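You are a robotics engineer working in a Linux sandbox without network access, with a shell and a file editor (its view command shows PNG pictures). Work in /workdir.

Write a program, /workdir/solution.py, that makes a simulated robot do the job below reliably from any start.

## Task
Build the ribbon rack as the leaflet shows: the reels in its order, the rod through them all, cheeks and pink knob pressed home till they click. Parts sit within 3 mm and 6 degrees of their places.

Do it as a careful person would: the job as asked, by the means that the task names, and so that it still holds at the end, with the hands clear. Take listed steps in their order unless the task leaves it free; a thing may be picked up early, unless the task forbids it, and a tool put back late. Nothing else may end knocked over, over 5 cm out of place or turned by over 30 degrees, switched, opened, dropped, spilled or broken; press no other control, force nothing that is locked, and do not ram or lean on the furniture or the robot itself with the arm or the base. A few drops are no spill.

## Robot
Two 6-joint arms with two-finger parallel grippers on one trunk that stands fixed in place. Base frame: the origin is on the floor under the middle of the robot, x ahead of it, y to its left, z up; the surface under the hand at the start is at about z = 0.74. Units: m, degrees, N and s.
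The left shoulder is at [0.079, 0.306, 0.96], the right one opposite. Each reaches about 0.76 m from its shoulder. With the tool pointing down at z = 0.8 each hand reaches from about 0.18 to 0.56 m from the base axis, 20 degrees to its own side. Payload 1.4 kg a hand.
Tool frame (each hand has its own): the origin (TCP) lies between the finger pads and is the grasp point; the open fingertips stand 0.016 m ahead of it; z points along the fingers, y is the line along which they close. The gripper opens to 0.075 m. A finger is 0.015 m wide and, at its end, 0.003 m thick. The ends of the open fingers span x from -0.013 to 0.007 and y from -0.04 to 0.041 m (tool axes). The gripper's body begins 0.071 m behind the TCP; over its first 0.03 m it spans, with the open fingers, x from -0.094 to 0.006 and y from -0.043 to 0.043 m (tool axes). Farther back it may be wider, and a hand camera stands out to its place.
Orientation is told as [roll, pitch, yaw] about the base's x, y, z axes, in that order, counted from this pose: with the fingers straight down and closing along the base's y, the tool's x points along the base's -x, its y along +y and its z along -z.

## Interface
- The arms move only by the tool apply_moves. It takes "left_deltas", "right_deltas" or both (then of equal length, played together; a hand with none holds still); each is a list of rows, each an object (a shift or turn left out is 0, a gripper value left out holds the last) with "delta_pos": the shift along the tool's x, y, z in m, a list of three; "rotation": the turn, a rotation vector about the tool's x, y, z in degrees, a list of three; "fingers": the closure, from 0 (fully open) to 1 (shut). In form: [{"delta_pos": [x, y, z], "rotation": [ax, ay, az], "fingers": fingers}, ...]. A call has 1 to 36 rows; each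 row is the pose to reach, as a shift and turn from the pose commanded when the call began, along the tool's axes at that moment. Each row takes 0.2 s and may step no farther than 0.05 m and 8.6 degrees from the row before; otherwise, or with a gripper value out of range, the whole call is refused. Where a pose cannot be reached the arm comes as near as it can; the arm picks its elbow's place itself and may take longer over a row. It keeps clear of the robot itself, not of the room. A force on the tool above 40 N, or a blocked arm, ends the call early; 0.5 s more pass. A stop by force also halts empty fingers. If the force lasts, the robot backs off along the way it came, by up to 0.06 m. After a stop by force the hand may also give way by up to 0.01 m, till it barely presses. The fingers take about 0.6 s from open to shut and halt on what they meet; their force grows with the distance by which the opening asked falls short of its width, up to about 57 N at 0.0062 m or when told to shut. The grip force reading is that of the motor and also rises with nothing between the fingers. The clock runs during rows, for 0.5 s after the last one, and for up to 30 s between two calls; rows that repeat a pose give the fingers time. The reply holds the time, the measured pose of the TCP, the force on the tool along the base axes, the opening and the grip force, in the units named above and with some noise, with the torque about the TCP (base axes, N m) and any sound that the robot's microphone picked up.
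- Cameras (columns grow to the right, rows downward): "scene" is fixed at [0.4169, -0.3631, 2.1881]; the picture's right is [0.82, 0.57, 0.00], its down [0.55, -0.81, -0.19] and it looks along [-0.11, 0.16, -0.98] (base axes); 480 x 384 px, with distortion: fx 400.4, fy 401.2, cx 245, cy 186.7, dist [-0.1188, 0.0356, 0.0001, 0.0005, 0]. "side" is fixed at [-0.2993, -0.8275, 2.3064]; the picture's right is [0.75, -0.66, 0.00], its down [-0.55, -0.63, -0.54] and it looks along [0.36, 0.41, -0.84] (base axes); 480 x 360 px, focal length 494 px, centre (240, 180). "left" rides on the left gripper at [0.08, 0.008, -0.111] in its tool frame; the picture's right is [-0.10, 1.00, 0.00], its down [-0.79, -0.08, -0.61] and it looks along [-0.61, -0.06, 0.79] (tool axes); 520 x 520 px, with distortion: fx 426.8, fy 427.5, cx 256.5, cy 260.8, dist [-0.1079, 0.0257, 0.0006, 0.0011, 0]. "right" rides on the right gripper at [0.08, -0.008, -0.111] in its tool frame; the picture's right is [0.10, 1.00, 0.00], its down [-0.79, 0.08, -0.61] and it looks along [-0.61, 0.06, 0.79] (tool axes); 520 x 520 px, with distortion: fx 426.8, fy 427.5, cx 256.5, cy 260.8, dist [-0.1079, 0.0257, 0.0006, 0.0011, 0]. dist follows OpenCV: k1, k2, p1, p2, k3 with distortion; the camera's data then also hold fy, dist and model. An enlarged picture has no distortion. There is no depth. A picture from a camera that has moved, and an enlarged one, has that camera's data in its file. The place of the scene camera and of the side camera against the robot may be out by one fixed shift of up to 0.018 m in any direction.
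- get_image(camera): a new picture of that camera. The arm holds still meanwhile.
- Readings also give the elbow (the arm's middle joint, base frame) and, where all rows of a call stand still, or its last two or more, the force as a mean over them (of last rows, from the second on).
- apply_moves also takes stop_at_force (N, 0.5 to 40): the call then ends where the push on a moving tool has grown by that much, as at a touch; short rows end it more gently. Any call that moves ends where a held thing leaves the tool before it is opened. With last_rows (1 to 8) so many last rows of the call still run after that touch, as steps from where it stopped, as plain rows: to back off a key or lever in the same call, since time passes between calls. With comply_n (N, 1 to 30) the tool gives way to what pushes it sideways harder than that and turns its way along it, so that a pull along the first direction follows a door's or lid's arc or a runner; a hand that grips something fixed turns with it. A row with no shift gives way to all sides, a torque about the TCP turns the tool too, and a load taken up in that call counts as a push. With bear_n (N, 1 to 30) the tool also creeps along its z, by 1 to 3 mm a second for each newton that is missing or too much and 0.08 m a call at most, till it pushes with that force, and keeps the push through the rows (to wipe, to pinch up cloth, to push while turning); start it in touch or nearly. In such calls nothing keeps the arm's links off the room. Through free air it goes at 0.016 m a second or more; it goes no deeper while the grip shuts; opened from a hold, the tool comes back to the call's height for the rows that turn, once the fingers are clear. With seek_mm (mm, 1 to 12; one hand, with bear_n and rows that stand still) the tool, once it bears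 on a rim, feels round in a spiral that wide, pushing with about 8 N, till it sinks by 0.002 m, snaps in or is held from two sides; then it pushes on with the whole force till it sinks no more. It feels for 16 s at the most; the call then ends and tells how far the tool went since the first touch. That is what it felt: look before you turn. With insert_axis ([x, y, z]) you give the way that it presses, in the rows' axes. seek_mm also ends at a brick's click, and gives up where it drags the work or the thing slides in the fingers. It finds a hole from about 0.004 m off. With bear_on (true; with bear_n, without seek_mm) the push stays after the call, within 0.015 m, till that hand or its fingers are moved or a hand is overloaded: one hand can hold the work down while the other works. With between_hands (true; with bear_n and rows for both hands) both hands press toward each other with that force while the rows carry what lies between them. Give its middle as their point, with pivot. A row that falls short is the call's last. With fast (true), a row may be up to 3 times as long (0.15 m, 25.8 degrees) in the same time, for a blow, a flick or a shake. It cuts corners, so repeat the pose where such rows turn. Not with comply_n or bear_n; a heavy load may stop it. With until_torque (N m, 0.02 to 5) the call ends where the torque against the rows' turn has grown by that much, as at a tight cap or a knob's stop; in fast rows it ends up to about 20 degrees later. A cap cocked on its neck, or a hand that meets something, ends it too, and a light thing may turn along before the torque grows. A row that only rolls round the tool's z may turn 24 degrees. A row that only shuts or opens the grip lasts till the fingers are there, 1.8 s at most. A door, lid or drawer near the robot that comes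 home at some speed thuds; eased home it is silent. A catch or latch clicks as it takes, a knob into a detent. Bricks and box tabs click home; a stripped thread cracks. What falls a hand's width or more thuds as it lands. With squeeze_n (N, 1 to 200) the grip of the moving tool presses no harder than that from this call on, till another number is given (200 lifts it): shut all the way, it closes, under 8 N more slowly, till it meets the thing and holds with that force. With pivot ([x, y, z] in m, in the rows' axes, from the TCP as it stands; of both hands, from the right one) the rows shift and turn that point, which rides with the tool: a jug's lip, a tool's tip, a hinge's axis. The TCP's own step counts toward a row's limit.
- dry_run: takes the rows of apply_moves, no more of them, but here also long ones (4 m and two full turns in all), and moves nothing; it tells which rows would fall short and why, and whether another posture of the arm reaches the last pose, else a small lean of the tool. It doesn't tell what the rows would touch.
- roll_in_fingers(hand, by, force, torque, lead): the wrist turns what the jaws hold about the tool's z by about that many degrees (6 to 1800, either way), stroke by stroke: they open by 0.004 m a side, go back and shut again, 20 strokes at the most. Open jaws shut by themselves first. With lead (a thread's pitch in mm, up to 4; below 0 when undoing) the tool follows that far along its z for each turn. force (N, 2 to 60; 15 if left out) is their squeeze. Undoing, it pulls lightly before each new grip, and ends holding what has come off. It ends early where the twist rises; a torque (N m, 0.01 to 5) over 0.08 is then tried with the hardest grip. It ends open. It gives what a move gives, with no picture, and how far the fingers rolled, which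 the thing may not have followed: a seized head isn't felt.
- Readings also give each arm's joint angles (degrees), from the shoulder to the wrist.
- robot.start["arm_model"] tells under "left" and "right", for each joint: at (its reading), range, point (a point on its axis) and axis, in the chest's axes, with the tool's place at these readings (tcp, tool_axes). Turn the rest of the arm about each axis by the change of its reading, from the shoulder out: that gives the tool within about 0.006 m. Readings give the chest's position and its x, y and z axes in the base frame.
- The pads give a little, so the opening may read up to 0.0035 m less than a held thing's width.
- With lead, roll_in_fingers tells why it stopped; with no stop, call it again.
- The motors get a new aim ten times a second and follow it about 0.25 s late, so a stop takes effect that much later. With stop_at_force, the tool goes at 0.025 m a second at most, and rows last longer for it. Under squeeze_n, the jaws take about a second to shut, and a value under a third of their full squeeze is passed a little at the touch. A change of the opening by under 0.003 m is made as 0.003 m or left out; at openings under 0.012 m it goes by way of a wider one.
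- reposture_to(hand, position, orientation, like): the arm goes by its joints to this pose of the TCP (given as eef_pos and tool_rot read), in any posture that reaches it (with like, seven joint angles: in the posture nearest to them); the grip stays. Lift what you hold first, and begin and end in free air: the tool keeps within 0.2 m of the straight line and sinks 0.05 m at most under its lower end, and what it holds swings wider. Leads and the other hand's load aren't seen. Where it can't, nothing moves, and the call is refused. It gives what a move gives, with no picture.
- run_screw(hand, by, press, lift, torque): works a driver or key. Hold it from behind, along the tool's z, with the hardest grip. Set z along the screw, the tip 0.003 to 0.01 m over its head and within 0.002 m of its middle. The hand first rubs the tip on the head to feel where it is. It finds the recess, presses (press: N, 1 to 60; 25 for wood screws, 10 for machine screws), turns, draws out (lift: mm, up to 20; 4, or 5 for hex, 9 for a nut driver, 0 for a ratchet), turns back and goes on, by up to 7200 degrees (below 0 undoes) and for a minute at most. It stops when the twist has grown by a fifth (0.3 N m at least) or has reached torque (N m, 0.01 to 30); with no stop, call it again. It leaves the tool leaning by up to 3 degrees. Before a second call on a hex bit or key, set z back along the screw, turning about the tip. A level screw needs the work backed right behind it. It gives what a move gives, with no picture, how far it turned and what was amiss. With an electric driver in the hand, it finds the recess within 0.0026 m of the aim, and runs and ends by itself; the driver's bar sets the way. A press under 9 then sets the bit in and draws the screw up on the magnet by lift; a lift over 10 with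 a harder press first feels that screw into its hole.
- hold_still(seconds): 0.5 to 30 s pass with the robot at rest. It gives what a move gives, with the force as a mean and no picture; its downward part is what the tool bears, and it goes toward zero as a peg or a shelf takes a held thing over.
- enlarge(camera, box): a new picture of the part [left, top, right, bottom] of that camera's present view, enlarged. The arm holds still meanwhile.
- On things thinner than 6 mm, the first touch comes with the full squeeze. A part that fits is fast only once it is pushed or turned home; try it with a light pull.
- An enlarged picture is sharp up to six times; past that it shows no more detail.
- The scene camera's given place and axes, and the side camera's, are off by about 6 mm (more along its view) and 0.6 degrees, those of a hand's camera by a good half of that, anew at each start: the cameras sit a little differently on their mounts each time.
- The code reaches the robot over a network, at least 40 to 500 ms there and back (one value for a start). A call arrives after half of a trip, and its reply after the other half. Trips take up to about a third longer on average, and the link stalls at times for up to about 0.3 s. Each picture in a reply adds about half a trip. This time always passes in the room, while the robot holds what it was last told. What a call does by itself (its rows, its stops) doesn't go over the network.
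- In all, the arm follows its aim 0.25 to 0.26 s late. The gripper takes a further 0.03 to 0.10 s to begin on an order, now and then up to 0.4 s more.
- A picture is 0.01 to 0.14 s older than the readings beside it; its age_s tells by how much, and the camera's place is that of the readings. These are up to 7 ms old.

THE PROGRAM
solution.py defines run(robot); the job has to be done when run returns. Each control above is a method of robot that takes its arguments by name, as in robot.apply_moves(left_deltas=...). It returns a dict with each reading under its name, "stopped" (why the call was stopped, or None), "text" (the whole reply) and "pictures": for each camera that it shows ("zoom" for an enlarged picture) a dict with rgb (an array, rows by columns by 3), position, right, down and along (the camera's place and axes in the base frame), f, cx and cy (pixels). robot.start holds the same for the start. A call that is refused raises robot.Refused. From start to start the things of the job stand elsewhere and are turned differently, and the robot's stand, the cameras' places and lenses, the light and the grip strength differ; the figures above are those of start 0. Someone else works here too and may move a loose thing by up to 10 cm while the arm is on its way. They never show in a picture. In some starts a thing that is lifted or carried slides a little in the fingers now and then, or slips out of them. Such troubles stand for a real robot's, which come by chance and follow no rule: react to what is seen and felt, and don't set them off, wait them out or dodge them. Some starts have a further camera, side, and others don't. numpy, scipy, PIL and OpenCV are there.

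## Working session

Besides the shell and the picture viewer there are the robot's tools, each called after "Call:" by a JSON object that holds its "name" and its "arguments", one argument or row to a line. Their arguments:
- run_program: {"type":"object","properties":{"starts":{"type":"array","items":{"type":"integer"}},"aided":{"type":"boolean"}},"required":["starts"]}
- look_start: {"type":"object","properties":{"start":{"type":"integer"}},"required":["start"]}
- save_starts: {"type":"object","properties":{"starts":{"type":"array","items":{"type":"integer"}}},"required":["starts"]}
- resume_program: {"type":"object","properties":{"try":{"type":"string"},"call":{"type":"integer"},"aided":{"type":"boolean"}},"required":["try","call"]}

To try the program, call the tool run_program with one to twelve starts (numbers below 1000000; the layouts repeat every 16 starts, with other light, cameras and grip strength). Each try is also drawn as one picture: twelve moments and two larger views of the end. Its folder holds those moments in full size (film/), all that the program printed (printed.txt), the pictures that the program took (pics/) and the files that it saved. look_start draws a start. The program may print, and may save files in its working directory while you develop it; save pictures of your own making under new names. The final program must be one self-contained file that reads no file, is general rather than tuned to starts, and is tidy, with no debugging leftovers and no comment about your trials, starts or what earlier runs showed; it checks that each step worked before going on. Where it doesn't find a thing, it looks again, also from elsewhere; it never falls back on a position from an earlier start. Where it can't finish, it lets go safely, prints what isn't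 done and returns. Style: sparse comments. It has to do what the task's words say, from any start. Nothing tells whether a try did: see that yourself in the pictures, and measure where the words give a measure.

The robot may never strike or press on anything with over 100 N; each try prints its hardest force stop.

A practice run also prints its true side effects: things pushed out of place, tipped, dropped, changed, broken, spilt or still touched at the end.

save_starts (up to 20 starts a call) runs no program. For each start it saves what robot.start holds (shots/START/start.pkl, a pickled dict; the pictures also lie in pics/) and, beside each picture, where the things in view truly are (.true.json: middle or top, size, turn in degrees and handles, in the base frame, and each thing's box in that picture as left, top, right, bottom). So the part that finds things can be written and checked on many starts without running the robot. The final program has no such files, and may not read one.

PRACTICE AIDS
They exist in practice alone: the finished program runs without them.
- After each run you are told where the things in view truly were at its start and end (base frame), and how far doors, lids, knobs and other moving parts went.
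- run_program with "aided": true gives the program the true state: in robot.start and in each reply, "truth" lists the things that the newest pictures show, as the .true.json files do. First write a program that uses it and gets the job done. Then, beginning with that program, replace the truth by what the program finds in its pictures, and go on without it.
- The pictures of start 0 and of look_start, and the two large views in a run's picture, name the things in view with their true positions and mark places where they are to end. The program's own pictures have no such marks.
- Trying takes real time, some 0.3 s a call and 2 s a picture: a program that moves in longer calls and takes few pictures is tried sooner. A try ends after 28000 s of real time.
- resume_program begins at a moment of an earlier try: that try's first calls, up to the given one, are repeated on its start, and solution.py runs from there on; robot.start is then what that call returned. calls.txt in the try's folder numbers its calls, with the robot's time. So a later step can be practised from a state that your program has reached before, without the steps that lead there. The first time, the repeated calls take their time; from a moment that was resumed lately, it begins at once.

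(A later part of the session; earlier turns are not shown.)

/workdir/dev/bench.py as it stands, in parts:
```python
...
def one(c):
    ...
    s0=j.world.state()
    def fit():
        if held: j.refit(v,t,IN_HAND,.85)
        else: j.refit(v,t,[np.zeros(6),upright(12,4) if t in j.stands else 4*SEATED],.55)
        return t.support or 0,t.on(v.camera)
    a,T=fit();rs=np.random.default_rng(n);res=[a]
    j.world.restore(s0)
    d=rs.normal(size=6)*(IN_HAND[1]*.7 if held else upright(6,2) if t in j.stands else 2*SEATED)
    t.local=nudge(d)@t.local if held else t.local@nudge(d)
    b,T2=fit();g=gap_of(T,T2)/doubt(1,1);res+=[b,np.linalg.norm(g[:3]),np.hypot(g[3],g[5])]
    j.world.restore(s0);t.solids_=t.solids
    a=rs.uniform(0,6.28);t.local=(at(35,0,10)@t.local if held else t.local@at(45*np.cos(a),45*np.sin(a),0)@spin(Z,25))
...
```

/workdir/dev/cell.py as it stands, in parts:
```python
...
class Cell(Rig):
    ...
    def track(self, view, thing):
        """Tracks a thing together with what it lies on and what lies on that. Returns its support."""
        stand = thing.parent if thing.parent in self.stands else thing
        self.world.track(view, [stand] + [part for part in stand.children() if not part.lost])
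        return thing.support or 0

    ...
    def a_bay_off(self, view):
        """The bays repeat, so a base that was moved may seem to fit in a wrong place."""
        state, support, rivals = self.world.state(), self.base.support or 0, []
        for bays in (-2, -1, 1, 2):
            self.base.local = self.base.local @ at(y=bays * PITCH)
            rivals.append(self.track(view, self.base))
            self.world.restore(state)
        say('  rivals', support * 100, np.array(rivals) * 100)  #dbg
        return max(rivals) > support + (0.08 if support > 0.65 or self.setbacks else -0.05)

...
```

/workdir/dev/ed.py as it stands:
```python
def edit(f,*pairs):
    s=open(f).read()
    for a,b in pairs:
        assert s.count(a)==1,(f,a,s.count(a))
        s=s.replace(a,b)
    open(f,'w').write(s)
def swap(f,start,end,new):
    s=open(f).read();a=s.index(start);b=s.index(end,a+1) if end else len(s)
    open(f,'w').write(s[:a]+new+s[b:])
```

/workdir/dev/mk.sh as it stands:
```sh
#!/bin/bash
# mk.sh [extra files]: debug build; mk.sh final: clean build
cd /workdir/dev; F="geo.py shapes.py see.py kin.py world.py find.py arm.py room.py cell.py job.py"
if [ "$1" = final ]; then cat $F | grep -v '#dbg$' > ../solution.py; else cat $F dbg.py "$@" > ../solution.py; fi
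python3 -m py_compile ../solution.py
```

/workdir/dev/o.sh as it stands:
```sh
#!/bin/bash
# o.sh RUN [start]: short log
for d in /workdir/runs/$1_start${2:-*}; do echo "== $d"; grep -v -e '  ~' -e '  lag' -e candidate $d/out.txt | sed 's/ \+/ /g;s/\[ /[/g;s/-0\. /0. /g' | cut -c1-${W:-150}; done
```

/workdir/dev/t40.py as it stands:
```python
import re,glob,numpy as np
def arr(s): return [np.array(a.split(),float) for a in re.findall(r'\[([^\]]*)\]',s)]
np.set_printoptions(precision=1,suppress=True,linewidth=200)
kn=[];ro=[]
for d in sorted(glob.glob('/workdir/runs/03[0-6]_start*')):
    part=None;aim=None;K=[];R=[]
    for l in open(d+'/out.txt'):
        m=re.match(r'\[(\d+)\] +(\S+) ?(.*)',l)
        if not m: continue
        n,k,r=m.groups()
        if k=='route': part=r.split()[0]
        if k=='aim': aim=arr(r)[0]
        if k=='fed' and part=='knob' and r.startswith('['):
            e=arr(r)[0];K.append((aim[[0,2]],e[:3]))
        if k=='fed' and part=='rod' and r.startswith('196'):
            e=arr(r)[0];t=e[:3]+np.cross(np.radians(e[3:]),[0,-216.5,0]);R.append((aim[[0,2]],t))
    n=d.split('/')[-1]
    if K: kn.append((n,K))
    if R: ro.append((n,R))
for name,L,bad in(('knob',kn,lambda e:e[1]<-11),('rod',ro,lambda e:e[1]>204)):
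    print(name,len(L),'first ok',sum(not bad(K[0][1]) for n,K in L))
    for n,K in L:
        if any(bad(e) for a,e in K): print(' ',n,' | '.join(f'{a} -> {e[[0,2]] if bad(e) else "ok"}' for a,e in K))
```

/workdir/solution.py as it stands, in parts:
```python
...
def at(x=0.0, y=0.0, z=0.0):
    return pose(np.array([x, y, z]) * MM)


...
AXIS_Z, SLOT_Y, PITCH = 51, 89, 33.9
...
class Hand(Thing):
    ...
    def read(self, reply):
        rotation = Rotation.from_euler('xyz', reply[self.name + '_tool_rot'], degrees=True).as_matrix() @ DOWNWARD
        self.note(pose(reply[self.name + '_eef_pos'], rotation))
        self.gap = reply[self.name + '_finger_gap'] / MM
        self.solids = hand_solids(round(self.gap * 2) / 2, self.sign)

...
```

Call:
{"name": "run_program", "arguments": {
  "starts": [79,80,83,41,40,64,71,73,66,68]
}}

```text
start 79: the program ran to its end; ended at 869 s after 356 calls; force stops 0; side effects: none; picture: runs/037_start79/film.png
truly, at the start (base frame, m): ribbon rack base middle [0.49, -0.062, 0.759], turned -108.0 degrees; red ribbon reel middle [0.521, -0.425, 0.775], turned -2.0 degrees; yellow ribbon reel middle [0.402, -0.384, 0.775], turned -2.0 degrees; green ribbon reel middle [0.527, -0.275, 0.775], turned -2.0 degrees; blue ribbon reel middle [0.406, -0.305, 0.775], turned -2.0 degrees; purple ribbon reel middle [0.524, -0.35, 0.775], turned -2.0 degrees; rack rod middle [0.391, 0.297, 0.774], turned -11.0 degrees; rack cheek middle [0.548, 0.313, 0.782], turned -101.0 degrees; rack cheek middle [0.529, 0.215, 0.782], turned -101.0 degrees; end knob middle [0.456, 0.219, 0.764], turned -11.0 degrees; ribbon rack frame parts board middle [0.48, 0.276, 0.756], turned -101.0 degrees; ribbon rack reel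 parts board middle [0.464, -0.347, 0.754], turned -92.0 degrees
truly, at the end (base frame, m): ribbon rack base middle [0.398, 0.007, 0.759], turned -92.0 degrees; red ribbon reel middle [0.4, 0.075, 0.787], turned -2.0 degrees; yellow ribbon reel middle [0.399, 0.041, 0.787], turned -2.0 degrees; green ribbon reel middle [0.398, 0.007, 0.787], turned -2.0 degrees; blue ribbon reel middle [0.397, -0.027, 0.787], turned -2.0 degrees; purple ribbon reel middle [0.396, -0.062, 0.787], turned -2.0 degrees; rack rod middle [0.399, 0.01, 0.79], turned -2.0 degrees; rack cheek middle [0.401, 0.096, 0.78], turned -93.0 degrees; rack cheek middle [0.396, -0.082, 0.78], turned -91.0 degrees; end knob middle [0.395, -0.099, 0.79], turned -2.0 degrees; ribbon rack reel parts board middle [0.466, -0.347, 0.754], turned -92.0 degrees; ribbon rack frame parts board middle [0.48, 0.276, 0.756], turned -101.0 degrees
Setback: the rod is not where it was
Setback: the rod is not where it was
The rack is built.

start 80: the program ran to its end; ended at 828 s after 352 calls; force stops 0; side effects: none; picture: runs/037_start80/film.png
truly, at the start (base frame, m): ribbon rack base middle [0.454, -0.146, 0.759], turned -90.0 degrees; red ribbon reel middle [0.467, -0.541, 0.775], turned -3.0 degrees; yellow ribbon reel middle [0.349, -0.5, 0.775], turned -3.0 degrees; green ribbon reel middle [0.474, -0.391, 0.775], turned -2.0 degrees; blue ribbon reel middle [0.353, -0.42, 0.775], turned -2.0 degrees; purple ribbon reel middle [0.471, -0.466, 0.775], turned -3.0 degrees; rack rod middle [0.328, 0.223, 0.774], turned -12.0 degrees; rack cheek middle [0.485, 0.237, 0.782], turned -102.0 degrees; rack cheek middle [0.464, 0.139, 0.782], turned -102.0 degrees; end knob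 middle [0.392, 0.144, 0.764], turned -12.0 degrees; ribbon rack frame parts board middle [0.416, 0.201, 0.756], turned -102.0 degrees; ribbon rack reel parts board middle [0.411, -0.463, 0.754], turned -93.0 degrees; leaflet middle [0.696, -0.125, 0.873], turned -88.0 degrees
truly, at the end (base frame, m): ribbon rack base middle [0.404, -0.104, 0.759], turned -80.0 degrees; red ribbon reel middle [0.392, -0.038, 0.787], turned 10.0 degrees; yellow ribbon reel middle [0.398, -0.071, 0.787], turned 10.0 degrees; green ribbon reel middle [0.404, -0.105, 0.787], turned 10.0 degrees; blue ribbon reel middle [0.41, -0.138, 0.787], turned 10.0 degrees; purple ribbon reel middle [0.416, -0.172, 0.787], turned 10.0 degrees; rack rod middle [0.404, -0.102, 0.79], turned 10.0 degrees; rack cheek middle [0.388, -0.017, 0.78], turned -81.0 degrees; rack cheek middle [0.42, -0.192, 0.78], turned -80.0 degrees; end knob middle [0.423, -0.209, 0.79], turned -170.0 degrees; ribbon rack reel parts board middle [0.413, -0.463, 0.754], turned -93.0 degrees; ribbon rack frame parts board middle [0.416, 0.201, 0.756], turned -102.0 degrees; doll quilt middle [0.641, -0.682, 0.759], its own corners [[0.617, -0.725, 0.741], [0.552, -0.671, 0.741], [0.772, -0.683, 0.741], [0.724, -0.797, 0.741]], 26% lying open
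Setback: the knob is not where it was
Setback: the knob lies the other way round
The rack is built.

start 83: the program ran to its end; ended at 720 s after 313 calls; force stops 0; side effects: none; picture: runs/037_start83/film.png
truly, at the start (base frame, m): ribbon rack base middle [0.509, 0.02, 0.759], turned -112.0 degrees; red ribbon reel middle [0.533, -0.371, 0.775], turned -3.0 degrees; yellow ribbon reel middle [0.415, -0.328, 0.775], turned -3.0 degrees; green ribbon reel middle [0.542, -0.221, 0.775], turned -3.0 degrees; blue ribbon reel middle [0.42, -0.248, 0.775], turned -3.0 degrees; purple ribbon reel middle [0.537, -0.296, 0.775], turned -3.0 degrees; rack rod middle [0.388, 0.337, 0.774], turned 7.0 degrees; rack cheek middle [0.532, 0.402, 0.782], turned -83.0 degrees; rack cheek middle [0.544, 0.302, 0.782], turned -83.0 degrees; end knob middle [0.474, 0.284, 0.764], turned 7.0 degrees; ribbon rack reel parts board middle [0.477, -0.292, 0.754], turned -93.0 degrees; ribbon rack frame parts board middle [0.479, 0.345, 0.756], turned -83.0 degrees
truly, at the end (base frame, m): ribbon rack base middle [0.387, 0.023, 0.759], turned -90.0 degrees; red ribbon reel middle [0.387, 0.09, 0.787], turned 0.0 degrees; yellow ribbon reel middle [0.387, 0.056, 0.787], turned 0.0 degrees; green ribbon reel middle [0.387, 0.022, 0.787], turned -179.0 degrees; blue ribbon reel middle [0.387, -0.012, 0.787], turned 179.0 degrees; purple ribbon reel middle [0.387, -0.046, 0.787], turned -180.0 degrees; rack rod middle [0.387, 0.026, 0.79], turned 0.0 degrees; rack cheek middle [0.388, 0.112, 0.78], turned -91.0 degrees; rack cheek middle [0.387, -0.066, 0.78], turned -90.0 degrees; end knob middle [0.387, -0.083, 0.79], turned 180.0 degrees; ribbon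 rack reel parts board middle [0.479, -0.292, 0.754], turned -94.0 degrees; ribbon rack frame parts board middle [0.478, 0.345, 0.756], turned -83.0 degrees
Setback: the frame board is not where it was
Setback: the knob is not where it was
The rack is built.

start 41: the program ran to its end; ended at 999 s after 378 calls; force stops 0; side effects: none; picture: runs/037_start41/film.png
truly, at the start (base frame, m): ribbon rack base middle [0.421, -0.127, 0.759], turned -102.0 degrees; red ribbon reel middle [0.477, -0.507, 0.775], turned 5.0 degrees; yellow ribbon reel middle [0.355, -0.481, 0.775], turned 5.0 degrees; green ribbon reel middle [0.466, -0.357, 0.775], turned 5.0 degrees; blue ribbon reel middle [0.349, -0.402, 0.775], turned 5.0 degrees; purple ribbon reel middle [0.471, -0.432, 0.775], turned 5.0 degrees; rack rod middle [0.35, 0.182, 0.774], turned -2.0 degrees; rack cheek middle [0.502, 0.222, 0.782], turned -92.0 degrees; rack cheek middle [0.499, 0.123, 0.782], turned -92.0 degrees; end knob middle [0.426, 0.115, 0.764], turned -2.0 degrees; ribbon rack frame parts board middle [0.441, 0.175, 0.756], turned -92.0 degrees; ribbon rack reel parts board middle [0.412, -0.437, 0.754], turned -86.0 degrees
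truly, at the end (base frame, m): ribbon rack base middle [0.422, -0.132, 0.759], turned -80.0 degrees; red ribbon reel middle [0.409, -0.064, 0.787], turned 10.0 degrees; yellow ribbon reel middle [0.415, -0.098, 0.787], turned 10.0 degrees; green ribbon reel middle [0.422, -0.132, 0.787], turned 10.0 degrees; blue ribbon reel middle [0.428, -0.166, 0.787], turned 10.0 degrees; purple ribbon reel middle [0.434, -0.199, 0.787], turned 10.0 degrees; rack rod middle [0.421, -0.129, 0.79], turned 10.0 degrees; rack cheek middle [0.406, -0.044, 0.78], turned -80.0 degrees; rack cheek middle [0.438, -0.219, 0.78], turned -79.0 degrees; end knob middle [0.441, -0.236, 0.79], turned 10.0 degrees; ribbon rack reel parts board middle [0.413, -0.437, 0.754], turned -85.0 degrees
Setback: the right cheek is not where it was
The rack is built.

start 40: the program ran to its end; ended at 653 s after 319 calls; force stops 0; side effects: none; picture: runs/037_start40/film.png
truly, at the start (base frame, m): ribbon rack base middle [0.484, -0.051, 0.759], turned -92.0 degrees; red ribbon reel middle [0.517, -0.417, 0.775], turned -7.0 degrees; yellow ribbon reel middle [0.403, -0.367, 0.775], turned -7.0 degrees; green ribbon reel middle [0.536, -0.269, 0.775], turned -6.0 degrees; blue ribbon reel middle [0.413, -0.288, 0.775], turned -7.0 degrees; purple ribbon reel middle [0.527, -0.343, 0.775], turned -7.0 degrees; rack rod middle [0.401, 0.249, 0.774], turned 6.0 degrees; rack cheek middle [0.546, 0.31, 0.782], turned -84.0 degrees; rack cheek middle [0.556, 0.211, 0.782], turned -84.0 degrees; end knob middle [0.486, 0.194, 0.764], turned 6.0 degrees; ribbon rack reel parts board middle [0.467, -0.335, 0.754], turned -97.0 degrees; ribbon rack frame parts board middle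 [0.491, 0.254, 0.756], turned -84.0 degrees
truly, at the end (base frame, m): ribbon rack base middle [0.433, -0.034, 0.759], turned -92.0 degrees; red ribbon reel middle [0.435, 0.033, 0.787], turned -2.0 degrees; yellow ribbon reel middle [0.434, 0.0, 0.787], turned -2.0 degrees; green ribbon reel middle [0.433, -0.034, 0.787], turned -2.0 degrees; blue ribbon reel middle [0.432, -0.068, 0.787], turned -2.0 degrees; purple ribbon reel middle [0.431, -0.103, 0.787], turned -2.0 degrees; rack rod middle [0.433, -0.031, 0.79], turned -2.0 degrees; rack cheek middle [0.436, 0.055, 0.78], turned -92.0 degrees; rack cheek middle [0.43, -0.123, 0.78], turned -91.0 degrees; end knob middle [0.429, -0.14, 0.79], turned -2.0 degrees; ribbon rack reel parts board middle [0.467, -0.335, 0.754], turned -97.0 degrees; ribbon rack frame parts board middle [0.492, 0.254, 0.756], turned -84.0 degrees
Setback: the base is not where it was
The rack is built.

start 64: the program ran to its end; ended at 768 s after 337 calls; force stops 0; side effects: none; picture: runs/037_start64/film.png
truly, at the start (base frame, m): ribbon rack base middle [0.454, -0.146, 0.759], turned -90.0 degrees; red ribbon reel middle [0.467, -0.541, 0.775], turned -3.0 degrees; yellow ribbon reel middle [0.349, -0.5, 0.775], turned -3.0 degrees; green ribbon reel middle [0.474, -0.391, 0.775], turned -2.0 degrees; blue ribbon reel middle [0.353, -0.42, 0.775], turned -2.0 degrees; purple ribbon reel middle [0.471, -0.466, 0.775], turned -3.0 degrees; rack rod middle [0.328, 0.223, 0.774], turned -12.0 degrees; rack cheek middle [0.485, 0.237, 0.782], turned -102.0 degrees; rack cheek middle [0.464, 0.139, 0.782], turned -102.0 degrees; end knob middle [0.392, 0.144, 0.764], turned -12.0 degrees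; ribbon rack reel parts board middle [0.411, -0.463, 0.754], turned -93.0 degrees; ribbon rack frame parts board middle [0.416, 0.201, 0.756], turned -102.0 degrees
truly, at the end (base frame, m): ribbon rack base middle [0.422, -0.104, 0.759], turned -80.0 degrees; red ribbon reel middle [0.41, -0.036, 0.787], turned 11.0 degrees; yellow ribbon reel middle [0.416, -0.07, 0.787], turned 10.0 degrees; green ribbon reel middle [0.422, -0.104, 0.787], turned 10.0 degrees; blue ribbon reel middle [0.428, -0.138, 0.787], turned 10.0 degrees; purple ribbon reel middle [0.434, -0.172, 0.787], turned 10.0 degrees; rack rod middle [0.422, -0.102, 0.79], turned 10.0 degrees; rack cheek middle [0.407, -0.017, 0.78], turned -81.0 degrees; rack cheek middle [0.437, -0.192, 0.78], turned -80.0 degrees; end knob middle [0.44, -0.209, 0.79], turned 10.0 degrees; ribbon rack reel parts board middle [0.41, -0.463, 0.754], turned -93.0 degrees; ribbon rack frame parts board middle [0.416, 0.202, 0.756], turned -102.0 degrees
Setback: the base is not where it was
The rack is built.

start 71: the program ran to its end; ended at 790 s after 357 calls; force stops 0; side effects: none; picture: runs/037_start71/film.png
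truly, at the start (base frame, m): ribbon rack base middle [0.518, -0.138, 0.759], turned -84.0 degrees; red ribbon reel middle [0.512, -0.533, 0.775], turned 1.0 degrees; yellow ribbon reel middle [0.392, -0.499, 0.775], turned 1.0 degrees; green ribbon reel middle [0.511, -0.383, 0.775], turned 1.0 degrees; blue ribbon reel middle [0.391, -0.419, 0.775], turned 1.0 degrees; purple ribbon reel middle [0.511, -0.458, 0.775], turned 1.0 degrees; rack rod middle [0.364, 0.163, 0.774], turned 5.0 degrees; rack cheek middle [0.51, 0.223, 0.782], turned -85.0 degrees; rack cheek middle [0.519, 0.123, 0.782], turned -85.0 degrees; end knob middle [0.449, 0.107, 0.764], turned 5.0 degrees; ribbon rack frame parts board middle [0.455, 0.168, 0.756], turned -85.0 degrees; ribbon rack reel parts board middle [0.451, -0.458, 0.754], turned -89.0 degrees
truly, at the end (base frame, m): ribbon rack base middle [0.403, -0.117, 0.759], turned -96.0 degrees; red ribbon reel middle [0.41, -0.048, 0.787], turned 174.0 degrees; yellow ribbon reel middle [0.407, -0.082, 0.787], turned 174.0 degrees; green ribbon reel middle [0.403, -0.116, 0.787], turned 174.0 degrees; blue ribbon reel middle [0.4, -0.15, 0.787], turned 176.0 degrees; purple ribbon reel middle [0.396, -0.184, 0.787], turned 174.0 degrees; rack rod middle [0.404, -0.114, 0.79], turned -6.0 degrees; rack cheek middle [0.412, -0.028, 0.78], turned -96.0 degrees; rack cheek middle [0.394, -0.205, 0.78], turned -95.0 degrees; end knob middle [0.393, -0.222, 0.79], turned 174.0 degrees; ribbon rack reel parts board middle [0.453, -0.459, 0.754], turned -89.0 degrees
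Setback: the knob is not where it was
The rack is built.

start 73: the program ran to its end; ended at 816 s after 332 calls; force stops 0; side effects: none; picture: runs/037_start73/film.png
truly, at the start (base frame, m): ribbon rack base middle [0.421, -0.127, 0.759], turned -102.0 degrees; red ribbon reel middle [0.477, -0.507, 0.775], turned 5.0 degrees; yellow ribbon reel middle [0.355, -0.481, 0.775], turned 5.0 degrees; green ribbon reel middle [0.466, -0.357, 0.775], turned 5.0 degrees; blue ribbon reel middle [0.349, -0.402, 0.775], turned 5.0 degrees; purple ribbon reel middle [0.471, -0.432, 0.775], turned 5.0 degrees; rack rod middle [0.35, 0.182, 0.774], turned -2.0 degrees; rack cheek middle [0.502, 0.222, 0.782], turned -92.0 degrees; rack cheek middle [0.499, 0.123, 0.782], turned -92.0 degrees; end knob middle [0.426, 0.115, 0.764], turned -2.0 degrees; ribbon rack reel parts board middle [0.412, -0.437, 0.754], turned -86.0 degrees; ribbon rack frame parts board middle [0.441, 0.175, 0.756], turned -92.0 degrees
truly, at the end (base frame, m): ribbon rack base middle [0.416, -0.132, 0.759], turned -80.0 degrees; red ribbon reel middle [0.404, -0.065, 0.787], turned -170.0 degrees; yellow ribbon reel middle [0.41, -0.098, 0.787], turned 10.0 degrees; green ribbon reel middle [0.416, -0.132, 0.787], turned 10.0 degrees; blue ribbon reel middle [0.422, -0.165, 0.787], turned 10.0 degrees; purple ribbon reel middle [0.428, -0.199, 0.787], turned 9.0 degrees; rack rod middle [0.416, -0.129, 0.79], turned 10.0 degrees; rack cheek middle [0.401, -0.044, 0.78], turned -81.0 degrees; rack cheek middle [0.432, -0.22, 0.78], turned -79.0 degrees; end knob middle [0.435, -0.237, 0.79], turned 10.0 degrees; ribbon rack reel parts board middle [0.413,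 -0.437, 0.754], turned -86.0 degrees
Setback: the frame board is not where it was
The rack is built.

start 66: the program ran to its end; ended at 843 s after 364 calls; force stops 0; side effects: none; picture: runs/037_start66/film.png
truly, at the start (base frame, m): ribbon rack base middle [0.564, 0.04, 0.759], turned -94.0 degrees; red ribbon reel middle [0.569, -0.336, 0.775], turned 1.0 degrees; yellow ribbon reel middle [0.449, -0.303, 0.775], turned 1.0 degrees; green ribbon reel middle [0.568, -0.186, 0.775], turned 1.0 degrees; blue ribbon reel middle [0.448, -0.223, 0.775], turned 1.0 degrees; purple ribbon reel middle [0.568, -0.261, 0.775], turned 1.0 degrees; rack rod middle [0.422, 0.354, 0.774], turned 6.0 degrees; rack cheek middle [0.568, 0.416, 0.782], turned -84.0 degrees; rack cheek middle [0.578, 0.317, 0.782], turned -84.0 degrees; end knob middle [0.508, 0.299, 0.764], turned 6.0 degrees; ribbon rack reel parts board middle [0.508, -0.262, 0.754], turned -89.0 degrees; ribbon rack frame parts board middle [0.513, 0.36, 0.756], turned -84.0 degrees
truly, at the end (base frame, m): ribbon rack base middle [0.417, 0.023, 0.759], turned -89.0 degrees; red ribbon reel middle [0.415, 0.092, 0.787], turned 1.0 degrees; yellow ribbon reel middle [0.416, 0.058, 0.787], turned 1.0 degrees; green ribbon reel middle [0.416, 0.023, 0.787], turned 1.0 degrees; blue ribbon reel middle [0.417, -0.011, 0.787], turned 1.0 degrees; purple ribbon reel middle [0.418, -0.045, 0.787], turned 1.0 degrees; rack rod middle [0.416, 0.026, 0.79], turned 1.0 degrees; rack cheek middle [0.415, 0.112, 0.78], turned -90.0 degrees; rack cheek middle [0.418, -0.066, 0.78], turned -88.0 degrees; end knob middle [0.418, -0.083, 0.79], turned 1.0 degrees; ribbon rack frame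 parts board middle [0.513, 0.36, 0.756], turned -84.0 degrees; ribbon rack reel parts board middle [0.509, -0.262, 0.754], turned -89.0 degrees
Setback: the reel board is not where it was
Setback: the knob is not where it was
The rack is built.

start 68: the program ran to its end; ended at 630 s after 283 calls; force stops 0; side effects: none; picture: runs/037_start68/film.png
truly, at the start (base frame, m): ribbon rack base middle [0.385, 0.003, 0.759], turned -94.0 degrees; red ribbon reel middle [0.413, -0.391, 0.775], turned 2.0 degrees; yellow ribbon reel middle [0.292, -0.359, 0.775], turned 2.0 degrees; green ribbon reel middle [0.408, -0.241, 0.775], turned 2.0 degrees; blue ribbon reel middle [0.289, -0.279, 0.775], turned 2.0 degrees; purple ribbon reel middle [0.411, -0.316, 0.775], turned 2.0 degrees; rack rod middle [0.297, 0.33, 0.774], turned 17.0 degrees; rack cheek middle [0.428, 0.42, 0.782], turned -73.0 degrees; rack cheek middle [0.457, 0.324, 0.782], turned -73.0 degrees; end knob middle [0.391, 0.293, 0.764], turned 17.0 degrees; ribbon rack reel parts board middle [0.351, -0.318, 0.754], turned -88.0 degrees; ribbon rack frame parts board middle [0.385, 0.354, 0.756], turned -73.0 degrees; leaflet middle [0.72, 0.015, 0.873], turned -93.0 degrees
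truly, at the end (base frame, m): ribbon rack base middle [0.382, 0.003, 0.759], turned -93.0 degrees; red ribbon reel middle [0.386, 0.07, 0.787], turned -3.0 degrees; yellow ribbon reel middle [0.384, 0.036, 0.787], turned 54.0 degrees; green ribbon reel middle [0.382, 0.003, 0.787], turned 176.0 degrees; blue ribbon reel middle [0.38, -0.03, 0.787], turned -4.0 degrees; purple ribbon reel middle [0.378, -0.064, 0.787], turned -4.0 degrees; rack rod middle [0.382, 0.006, 0.79], turned -3.0 degrees; rack cheek middle [0.388, 0.092, 0.78], turned -94.0 degrees; rack cheek middle [0.377, -0.086, 0.78], turned -93.0 degrees; end knob middle [0.376, -0.103, 0.79], turned 177.0 degrees; ribbon rack frame parts board middle [0.385, 0.354, 0.756], turned -73.0 degrees; ribbon rack reel parts board middle [0.352, -0.318, 0.754], turned -88.0 degrees; doll quilt middle [0.591, -0.532, 0.759], its own corners [[0.567, -0.575, 0.741], [0.502, -0.521, 0.741], [0.722, -0.533, 0.741], [0.674, -0.647, 0.741]], 26% lying open
The rack is built.
```

```bash
cd /workdir/dev && mkdir -p old/v037 && cp geo.py shapes.py see.py kin.py world.py find.py arm.py room.py cell.py job.py dbg.py old/v037/; python3 sum.py 037; grep -c BUG ../runs/037_start*/printed.txt | grep -v ':0'; for s in 79 80 83 41 40 64 71 73 66; do echo "== $s"; grep -h -e SHIFT -e SETBACK -e ' found' -e ' ends' ../runs/037_start$s/out.txt | sed 's/ \+/ /g' | cut -c1-110; done
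```

```text
40 clicks 3: rig@20 lef@20 red yel gre blu pur kno* rod:4/9 knor!:3/2@17
41 clicks 3: rig* rig! rig:2/2@20 lef@20 red yel gre blu pur kno* rod:8/10 knorr:3/3@20
64 clicks 3: rig@20 lef@17 red! yel gre blu pur kno* rod:5/9 knorr:3/2@17
66 clicks 3: rig@17 lef@20 red yel gre blu! blu pur rod:2/8 kno* kno! kno* knor:4/2@14
68 clicks 3: rig@20 lef@17 red yel gre blu pur kno* rod:2/8 knor:5/2@17
71 clicks 3: rig:2/2@20 lef@17 red yel gre blu pur kno* rod:3/9 kno! knorr:4/3@20
73 clicks 3: rig! rig* rig@20 lef@20 red yel gre blu pur rod:3/9 kno* knorr:2/2@20
79 clicks 3: rig@17 lef@20 red yel gre blu pur rod* rod! rod! rod:6/10 kno* knor:2/2@17
80 clicks 3: rig@20 lef@20 red yel gre blu pur kno* rod:1/9 kno! kno* kno! knorr:2/2@20
83 clicks 3: rig@17 lef! lef@20 red yel gre blu pur rod:1/8 kno* kno! knor:4/2@20
== 79
[195] SHIFT rod 97.9 14.6
[196] SETBACK the rod is not where it was
[209] found table [500.1 111.2 751.7] [0.8 9.9 0.7] [-0. -0.7 10. ]
[212] SHIFT rod 90.9 202.4
[213] SETBACK the rod is not where it was
[227] found table [501.2 111.8 754.5] [1.1 9.9 0.4] [-0.4 -0.4 10. ]
[316] ends -8.0 9.704927
== 80
[256] SHIFT knob 62.1 147.4
[257] SETBACK the knob is not where it was
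[271] found table [288.5 37.3 751.3] [ 3.2 -9.4 0.7] [-2. 0.1 9.8]
[289] ends -7.0 6.023244
[289] SETBACK the knob lies the other way round
[301] ends -6.7 10.064584
[331] ends -7.2 10.026056
== 83
[52] SHIFT frame board 41.6 181.0
[53] SETBACK the frame board is not where it was
[248] SHIFT knob 69.6 211.6
[249] SETBACK the knob is not where it was
[263] found table [503.8 59.3 753.7] [1.2 9.9 0.1] [-1.7 0.1 9.8]
[266] ends -7.7 10.092085
== 41
[38] SHIFT right cheek 97.7 146.0
[39] SETBACK the right cheek is not where it was
[52] found table [399.9 74.6 792.7] [ 4.6 -8.9 0. ] [ 0.1 0. 10. ]
[54] SHIFT right cheek 36.5 209.0
[319] ends -7.3 10.20527
[355] ends -7.5 10.021714
== 40
[265] ends -8.0 9.748299
[306] SHIFT base 61.4 77.8
[307] SETBACK the base is not where it was
== 64
[83] SHIFT base 72.7 36.3
[103] SETBACK the base is not where it was
[284] ends -7.4 10.133253
[317] ends -7.7 10.077909
== 71
[278] SHIFT knob 57.5 60.2
[279] SETBACK the knob is not where it was
[295] found table [513.1 -10.6 748.2] [1.8 9.8 0. ] [-0.1 0. 10. ]
[297] ends -6.6 10.144362
[336] ends -7.2 10.029851
== 73
[10] SHIFT base 20.9 15.0
[22] SETBACK the frame board is not where it was
[280] SHIFT knob 25.6 329.8
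[281] ends -7.1 9.174663
[311] ends -7.5 10.050499
== 66
[156] SHIFT reel board 30.0 320.2
[157] SETBACK the reel board is not where it was
[276] SHIFT knob 79.9 343.3
[277] SETBACK the knob is not where it was
[292] found table [520.9 70.5 748.6] [ 1.1 9.9 -0. ] [-0.3 0.1 10. ]
[316] ends -8.4 10.138364
```

```bash
cd /workdir/dev && F() { sed 's/ \+/ /g;s/\[ /[/g;s/-0\. /0. /g' | cut -c1-${1:-170}; }; awk -F'[][]' '$2>=82 && $2<=104' ../runs/037_start64/out.txt | grep -v -e ' lag' | F | head -50; echo; awk -F'[][]' '$2>=9 && $2<=23' ../runs/037_start73/out.txt | grep -v -e ' lag' | F | head -40
```

```text
[83] SHIFT base 72.7 36.3
[84] ~right: base=0.27 right cheek=0.10 moved [0.2 -0.1 0. 0. 0. 0. ] 0.3s
[84] ~right: base=0.75 right cheek=0.08 moved [-30.1 -32.8 0.3 -0.3 -0.1 3.7] 0.4s
[84] ~right: base=0.70 right cheek=0.03 left cheek=0.06 moved [1.8 0.2 0. 0. 0. 0. ] 0.2s
[84] ~right: base=0.79 right cheek=0.76 left cheek=0.53 moved [1.4 -0.3 0.5 -0.2 0.2 -0.2] 0.2s
[84] ~right: base=0.69 right cheek=0.00 moved [1.6 0.4 0.1 0.1 0. 0.1] 0.2s
[84] ~right: base=0.63 right cheek=0.09 moved [1.7 0. 0.1 0.1 0. 0. ] 0.1s
[84] rivals 75.2 [70.3 78.7 69.4 62.9]
[86] ~right: base=0.80 right cheek=0.04 left cheek=0.06 moved [1.9 -1.8 0. -0.2 0. -0.2] 0.3s
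[87] reach [-0.9 -0.6 0.9 0.3 0.1 0.2]
[88] grasped base 2.9 [0.8 0.9 -1.2 0. -0.1 -0.1]
[93] ~right: base=0.78 right cheek=0.12 left cheek=0.11 moved [-1.6 -5.1 -0.5 -0.1 0. 0. ] 0.3s
[93] drawn [-3.7 -2.3 0.1 0. 0. -1.8]
[93] route red reel 2.9 2.9 right yaw -93 lean 10 slope 0 51 True
[95] ~right: reel board=0.95 red reel=0.86 yellow reel=0.96 moved [-5.4 -1.5 0.2 0. 0.1 0.4] 0.3s
[97] ~right: reel board=0.92 red reel=0.76 yellow reel=0.50 purple reel=0.94 moved [0.3 0.3 -0.3 -0.1 -0.1 0.2] 0.4s
[98] reach [-2. -1. 0.8 0. 0. 0.3]
[99] grasped red reel 50.8 [-2.9 0.2 -1. -0.3 -0.2 0.3]
[103] ~right: base=0.74 moved [-4. 7.1 0.5 0.3 0.3 -0.1] 0.3s
[103] ~right: base=0.63 left cheek=0.17 moved [0. -0.1 0.2 -0.1 0. 0. ] 0.1s
[103] ~right: base=0.90 left cheek=0.53 moved [0. 0.1 -0.2 0.1 0.1 -0.1] 0.1s
[103] ~right: base=0.72 moved [0. 0. 0. -0.1 0. 0. ] 0.2s
[103] ~right: base=0.72 left cheek=0.03 moved [0. -0.1 -0.1 -0.1 0. 0. ] 0.2s
[103] rivals 73.6 [63.1 90. 71.6 71.5]
[103] SETBACK the base is not where it was

[9] ~right: right=0.77 moved [2.3 -1.3 4. -0.2 -0.1 0.1] 0.2s
[9] station 139 13.5 23.3 -> 12.1 20.2 20.2 [422.4 -125. ] -12 [422.4 -125. ] 12
[9] handle right 4.0 yaw -12 lean 15 slope 0
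[10] SHIFT base 20.9 15.0
[11] ~right: base=0.89 moved [-20. -12. -1.8 1.5 1.3 7.5] 0.4s
[11] ~right: base=0.55 moved [0.2 0. -0.1 0. 0. 0. ] 0.1s
[11] ~right: base=0.64 moved [0.1 0. -0.1 0. 0. 0. ] 0.1s
[11] ~right: base=0.73 moved [0.1 0. -0.1 0. 0. 0. ] 0.1s
[11] ~right: base=0.67 moved [0.1 0. -0.1 0. 0. 0. ] 0.1s
[11] rivals 88.5 [55.5 64.5 73.1 67.3]
[13] ~right: base=0.89 moved [-0.1 0.2 -0.3 0. 0.2 0.1] 0.3s
[14] reach [0.7 1.8 -0.2 -0.2 -0.3 -0.4]
[15] grasped base 2.7 [-1.3 0.8 -1.2 -0.3 -0.4 0. ]
[20] ~right: base=0.90 moved [-2. 0.7 -0.4 0. 0.5 0.1] 0.4s
[20] drawn [-0.5 -3.3 0. 0. 0. -2.1]
[20] route right cheek 12.0 12.0 right yaw -2 lean 40 slope 0 9.8 True
[22] ~right: frame board=0.09 right cheek=0.41 left cheek=0.20 moved [0. 0. 0. 0. 0. 0.] 0.2s
[22] ~right: frame board=0.11 right cheek=0.40 left cheek=0.15 moved [0. 0. 0. 0. 0. -0.] 0.2s
[22] SETBACK the frame board is not where it was
[23] FORGET
```

```bash
cd /workdir/dev && sed -i "s/03\[0-6\]/037/" t40.py && python3 t40.py | sed 's/ \+/ /g;s/\[ /[/g;s/ \]/]/g' | cut -c1-220; for s in 41 79 64; do W=110 ./o.sh 037 $s | sed -n '/route rod/,/fed 178/p' | grep -e aim -e fed | head -12; echo; done
```

```text
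knob 10 first ok 9
 037_start41 [-0.1 1.2] -> [-2.8 -3.1] | [-0.9 0.1] -> ok
rod 10 first ok 8
 037_start41 [0.5 0.8] -> [3.7 4.1] | [1.9 1.] -> ok
 037_start79 [1.6 -0.2] -> [0.6 -2.7] | [0.3 -1.1] -> [-2.4 -1.9] | [0.7 -0.5] -> ok
[255] aim [4.3 0. 5.6] [2.5 -0.6 3.9 -0.5 -0.7 0.5] [0. 212. 1.2]
[259] aim [1.3 0. 1.9] [0.6 2.1 1.9 0. -0.2 0.2] [0. 212. 1.2]
[263] aim [0.5 0. 0.8] [0.5 2.5 0.7 0. -0.3 0. ] [0. 212. 1.2]
[266] fed 196.0 [0.3 208.1 -0.4 -1.2 -0.3 0.9] base [0.5 0. 0. ] hand [-6.8 0.1 7.7] [52.7 0. -21.7]
[270] aim [0.8 0. 2.1] [0.3 0.4 1.6 -0.1 -0.3 0.1] [-1.6 212. -0.7]
[274] aim [3.8 0. 2.3] [2.3 1. 1.2 -0.3 -0.6 0.4] [-1.6 212. -0.7]
[278] aim [2.1 0. 2.9] [0.8 1.7 1.1 -0.5 -0.2 0.4] [-1.6 212. -0.7]
[282] aim [3.1 0. 4.5] [1.4 1.9 2.5 -0.5 -0.4 0.5] [-1.6 212. -0.7]
[286] aim [1.9 0. 1. ] [0.2 2.4 1.1 0. 0. 0.4] [-1.6 212. -0.7]
[289] fed 196.0 [-2.3 198.1 0.7 0. 0. 0.5] base [0.3 0. 0. ] hand [-6.8 0. 7.8] [52.6 0. -22. ]
[292] fed 178.0 [1.6 179.3 2.4 0.2 -0.3 -0.2] base [-0.2 -0.1 0. ] hand [-6.8 0.1 7.8] [52.5 0. -22.1]

[244] aim [-1.6 0. -1.8] [-2.1 1.1 -1.8 0. 0.4 0.1] [0. 212. 1.2]
[248] aim [3. 0. -0.5] [1.5 2.5 -0.5 0. 0. 0.4] [0. 212. 1.2]
[252] aim [1. 0. -2.8] [-0.5 2.5 -2. 0.2 0.5 0.4] [0. 212. 1.2]
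[256] aim [1.6 0. -0.2] [1.1 2.4 1. 0.3 0.1 0.1] [0. 212. 1.2]
[259] fed 196.0 [-2.4 208.9 -0.8 0.5 0.4 0.8] base [0.3 -0.8 -0.1] hand [-4.6 -0.1 15. ] [52.2 0.7 -23. ]
[263] aim [0.3 0. -1.1] [0.8 2.2 0.2 0.4 0. -0.2] [-0.3 212. 2.3]
[266] fed 196.0 [-4.3 208.9 0.4 0.6 0.5 0.5] base [0.3 -0.8 -0.1] hand [-4.7 -0.1 15. ] [52.6 0.7 -22. ]
[270] aim [0.7 0. -0.5] [-0.2 0.7 0. 0.1 0. 0.2] [0.8 212. 3.2]
[273] fed 196.0 [-0.4 198.5 1.5 0.1 0.7 0.4] base [-0.2 0.3 0. ] hand [-4.6 -0.1 14.9] [52.6 0.7 -21.9]
[276] fed 178.0 [-0.5 179.5 1.3 0. 0.1 0.2] base [-0.3 -0.1 0. ] hand [-4.6 0. 14.8] [52.8 0.7 -21.6]

[235] aim [1.4 0. 1.9] [1.7 2.7 1.3 -0.2 -0.3 -0.1] [0. 212. 1.2]
[239] aim [2.2 0. 1. ] [0.9 1. 0.7 -0.1 -0.1 0.3] [0. 212. 1.2]
[243] aim [2.5 0. 2.3] [1.2 2.2 1. -0.3 -0.1 0.3] [0. 212. 1.2]
[247] aim [2.8 0. 1. ] [1.7 2.4 1.1 0. -0.2 0.3] [0. 212. 1.2]
[251] aim [3.5 0. 2.1] [2.1 1. 1.1 -0.3 0. 0.4] [0. 212. 1.2]
[254] fed 196.0 [0.6 199.1 1.7 -0.1 0.4 0.2] base [0.1 0. 0.1] hand [-6.2 0. 11.5] [51.8 0.2 -23.7]
[257] fed 178.0 [0.8 178.9 2.3 0. 0.3 -0.2] base [-0.2 0.1 0. ] hand [-6.2 0.1 11.4] [52. 0.2 -23.4]
```

```bash
cd /workdir/dev && grep -h rivals ../runs/03[0-7]_start*/out.txt | python3 -c "
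import sys,re,numpy as np
R=[]
for l in sys.stdin:
    v=[float(x) for x in re.findall(r'[\d.]+',l.split('rivals')[1])];R.append((v[0]-max(v[1:]),v[0]))
R.sort();print(len(R));print(' '.join(f'{a:.0f}({b:.0f})' for a,b in R[:45]))"; awk -F'[][]' '$2>=23 && $2<=50' ../runs/037_start73/out.txt | grep -v -e ' lag' | sed 's/ \+/ /g;s/\[ /[/g' | cut -c1-150 | grep -e cand -e frame -e route -e lay | head -20
```

```text
116
-23(54) -16(74) -4(75) -1(55) 0(86) 0(93) 1(86) 2(95) 2(95) 2(96) 3(96) 3(97) 3(90) 3(96) 3(95) 4(88) 4(93) 4(95) 5(92) 5(74) 5(95) 5(92) 5(96) 6(99) 7(96) 8(96) 8(90) 8(84) 8(86) 9(95) 9(82) 9(72) 9(86) 10(66) 10(88) 10(87) 11(87) 11(80) 11(97) 12(92) 12(98) 12(89) 12(93) 12(86) 12(91)
[24] candidate base 82 [419. -148.] 12
[26] candidate frame board 83 [437. 170.] 0
[26] ~scene: frame board=0.95 right cheek=0.70 left cheek=0.86 rod=1.00 moved [2.1 2.2 -3.7 -0.5 0. -2.2] 0.1s
[27] ~scene: frame board=0.94 right cheek=0.93 left cheek=0.91 rod=0.99 knob=0.99 moved [-0.1 -0.8 0.6 0.1 0.1 0.2] 0.1s
[28] candidate reel board 78 [410. -439.] 6
[31] route right cheek 26.3 4.6 left yaw -2 lean 15 slope 0 9.8 False
[33] ~left: frame board=0.88 right cheek=1.00 left cheek=0.81 moved [2.8 3.9 -2.3 0.2 1.5 -1.8] 0.3s
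[35] ~left: frame board=0.84 right cheek=0.97 left cheek=0.81 moved [-0.3 -0.9 0.6 0. 0. -0.3] 0.2s
[38] lay right cheek 2.6 [371.3 8.3 784.4] [-0.7 10. 0. ] yaw 4 lean 15 slope 0
[46] route right cheek 0.0 0.0 right yaw 4 lean 15 slope 0 9.8 True
```

View /workdir/runs/037_start73/ov_022.jpg

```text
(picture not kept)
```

```bash
cd /workdir/dev && python3 - <<'E'
from ed import edit
edit('cell.py',("""        state, support, rivals = self.world.state(), self.base.support or 0, []
        for bays in (-2, -1, 1, 2):
            self.base.local = self.base.local @ at(y=bays * PITCH)
            rivals.append(self.track(view, self.base))
""","""        def fit():
            cheeks = [cheek.support for cheek in self.cheeks if cheek.fitted and cheek.support is not None]
            return (self.base.support or 0) + 0.3 * sum(support - 0.3 for support in cheeks)

        state, support, rivals = self.world.state(), fit(), []
        for bays in (-2, -1, 1, 2):
            self.base.local = self.base.local @ at(y=bays * PITCH)
            self.track(view, self.base)
            rivals.append(fit())
"""))
E
./mk.sh final && cd .. && wc -l solution.py && awk 'length>125{print FILENAME": "NR": "length}' solution.py | wc -l && awk 'length>130{print NR": "$0}' solution.py; grep -n -i -e 'say(' -e dbg -e 'open(' -e 'pickle' -e 'trial' -e 'start [0-9]' solution.py; python3 - <<'E'
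import ast,re,collections
src=open('/workdir/solution.py').read();t=ast.parse(src)
names=collections.Counter(re.findall(r'[A-Za-z_]\w*',src))
for n in ast.walk(t):
    if isinstance(n,(ast.FunctionDef,ast.ClassDef)) and names[n.name]<2 and not n.name.startswith('__'): print('unused def',n.name)
    if isinstance(n,ast.Attribute) and isinstance(n.ctx,ast.Store) and names[n.attr]<2: print('unused attr',n.attr)
    if isinstance(n,ast.FunctionDef):
        st={x.id for x in ast.walk(n) if isinstance(x,ast.Name) and isinstance(x.ctx,ast.Store)}|{a.arg for a in n.args.args}
        ld={x.id for x in ast.walk(n) if isinstance(x,ast.Name) and isinstance(x.ctx,ast.Load)}
        for v in st-ld-{'_','self'}: print('unused local',n.name,v)
for n in t.body:
    if isinstance(n,ast.Assign):
        for x in ast.walk(n.targets[0]):
            if isinstance(x,ast.Name) and names[x.id]<2: print('unused global',x.id)
stores={n.attr for n in ast.walk(t) if isinstance(n,ast.Attribute) and isinstance(n.ctx,ast.Store)}
loads={n.attr for n in ast.walk(t) if isinstance(n,ast.Attribute) and isinstance(n.ctx,ast.Load)}
print('stored only',stores-loads)
E
grep -n -B3 -A1 '^# ----' solution.py | grep -v '^--$' | cut -c1-80 | head -70
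```

```text
2030 solution.py
19
369:         hue = np.einsum('nkc,nc->nk', dimmed(slope / (colours.mean(1, keepdims=True) + 8), self.share[:, None, None]), self.change)
754:     turns = random.uniform(-np.pi, np.pi, (len(spots), 1)) * Z + random.normal(size=spots.shape) * (random.random((len(spots), 1)) < 0.3)
1097:              flips=True, clicks=True, rests=[at(z=43)] + [rest for a in (90, -90) for rest in (at(z=4.9) @ spin(X, a), at(z=24) @ spin(Y, a))])
1459:         return part.kind.seating + np.min([extra + self.holds(hand, part, base @ part.seat @ flip, part.ways(base), relief, False, push)[0]
1783:                 plans[hand] = [*np.linspace(hand.aim, hand.q + lead, 4)[1:], *(hand.q + lead + rock for rock in rocks), hand.q + lead]
unused def run
stored only set()
13-X, Y, Z = np.eye(3)
14-
15-
16:# ---------------------------------------------------------------- geometry
17-
138-
139-def both(half):
140-    return -half, half
141:# ---------------------------------------------------------------- the kit, 
142-# Axes of the base and the boards: x away from the robot, y to the left, z u
227-
228-
229-
230:# ---------------------------------------------------------------- seeing
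231-
382-        return np.c_[across, np.cross(self.points, across)]
383-
384-
385:# ---------------------------------------------------------------- the arm's
386-
441-        return np.stack([self.senses[0] * heading, lift, elbow, pitch - lift
442-                         np.pi / 2 - self.senses[1] * np.arcsin(np.clip(asid
443-                         self.senses[2] * np.arctan2(aside[..., 0], aside[..
444:# ---------------------------------------------------------------- what is w
445-
614-        self.update(H, g + H @ total)
615-
616-
617:# ---------------------------------------------------------------- finding t
618-
767-        poses = np.concatenate([poses[order], stirred(poses[random.choice(or
768-
769-
770:# ---------------------------------------------------------------- moving so
771-
1004-        self.play({hand: [hand.aim]}, rest=2, gap=gap)
1005-
1006-
1007:# ---------------------------------------------------------------- room for
1008-
1067-        return np.select(touched, [np.inf, 4, 1], 0)
1068-
1069-
1070:# ---------------------------------------------------------------- ways to 
1071-
1129-    return np.minimum(width + 20, OPENING)
1130-
1131-
1132:# ---------------------------------------------------------------- the work
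1133-
1634-        raise Setback(f'no grip on the {part.name} suits its place')
1635-
1636-
1637:# ---------------------------------------------------------------- the job
1638-
```

```bash
cd /workdir/dev && python3 - <<'E'
import re
mods='geo shapes see kin world find arm room cell job'.split()
for i,m in enumerate(mods):
    s=open(m+'.py').read().strip('\n')+'\n'
    open(m+'.py','w').write(('\n\n' if i else '')+s)
E
./mk.sh final; awk 'length>122{print NR": "$0}' ../solution.py
```

```text
206:         [solid for s in (-1, 1) for solid in (disc(s * 13.4, s * 15, 26, 'card', 8), disc(s * 15, s * 15.1, 21, colour, 12.5))]
339:         keep &= (np.linalg.norm(plain[:2] - plain[2:], axis=2) <= 0.4 * np.linalg.norm(plain[0] - plain[1], axis=1)).all(0)
369:         hue = np.einsum('nkc,nc->nk', dimmed(slope / (colours.mean(1, keepdims=True) + 8), self.share[:, None, None]), self.change)
539:         return Edges(view, thing.solids, thing.on(view.camera), self.bodies(view.camera, thing), view.camera.T[2, :3], spacing)
567:             pixels = view.project(points[:, None].astype(np.float32) + (moves @ tries.T.astype(np.float32)).transpose(0, 2, 1))
569:             score = likeness(view.colours(pixels - side), view.colours(pixels + side), marks[:, :3], marks[:, 3] > 0, marks[:, 5])
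658:     """The place where a thing that lies flat on the table fits a picture best, and how well. Near its last place is likelier."""
756:     turns = random.uniform(-np.pi, np.pi, (len(spots), 1)) * Z + random.normal(size=spots.shape) * (random.random((len(spots), 1)) < 0.3)
837:         """The cost of how near each pose takes the joints to their limits or to where they failed, and the hand to the trunk."""
842:         off_trunk = (np.hypot(np.maximum(ahead, 0), np.maximum(aside, 0)) / MM - np.where(above > -0.03, 110, (135, 180))).min(-1)
843:         cost = (np.maximum(18 - room, 0) / 8) ** 2 + 5 * np.maximum(5 - room, 0) + (np.maximum(30 - off_trunk, 0) / 12) ** 2
980:                                orientation=list(reply[hand.name + '_tool_rot']), like=list(reply[hand.name + '_joint angles'])))
1056:         return cv2.dilate(self.top if image is None else image, cv2.getStructuringElement(cv2.MORPH_ELLIPSE, (size, size)))
1098: CHEEK = Kind(fan((0, 0, 6), (0, 180), 9.8, {0: 0, 6: 1}) + fan((0, 0, -9), (90, -90), 48, {0: 1.5, 6: 1.5, 13: 2.5, 17.5: 4}),
1099:              flips=True, clicks=True, rests=[at(z=43)] + [rest for a in (90, -90) for rest in (at(z=4.9) @ spin(X, a), at(z=24) @ spin(Y, a))])
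1115:     """The cost of each tool pose, from which the hand must be able to go the given ways, with its fingers at each of the gaps."""
1139: IN_HAND = [doubt((0.5, 0.15, 0.5), (0.2, 0.8, 0.2)), doubt((5, 0.5, 5), (1, 10, 1))] + 2 * [doubt((11, 0.5, 11), (1, 14, 1))]
1204:         self.reels = [Part(colour + ' reel', reel_solids(colour), reels, at(*CRADLES[colour], 35), round_part(0.6, 1), REEL,
1381:         """Fits a part to the last of the clues' pictures, lying in each way near a point. Tells whether it is as it was."""
1461:         return part.kind.seating + np.min([extra + self.holds(hand, part, base @ part.seat @ flip, part.ways(base), relief, False, push)[0]
1565:         _, hand, hold, width = cheapest([self.pressing_grip(part, part.T, self.relief(part))], f'the {part.name} is out of reach')
1599:         there = {hand: self.seat_costs(hand, part, self.base.T, relief) + part.kind.costs for hand in self.hands_for(part)}
1694:                 picks = {hand: np.minimum(self.holds(hand, part, part.T, [LIFT], self.relief(part))[0], 12) + part.kind.costs
1770:         if not part.clicked and (np.linalg.norm(error[:3]) > 4 + 4 * (part is self.knob) or np.hypot(error[3], error[5]) > 6):
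1784:                 rocks = [hand.nearest(hand.T @ spin(axis, 2)) - hand.nearest(hand.T) for axis in (X, Y, -X, -Y)] * (force > 17)
1785:                 plans[hand] = [*np.linspace(hand.aim, hand.q + lead, 4)[1:], *(hand.q + lead + rock for rock in rocks), hand.q + lead]
2027:             print('The rack is built.' if job.clicks[-1] >= 3 else 'The rack is put together, but not all clicks were heard.')
```

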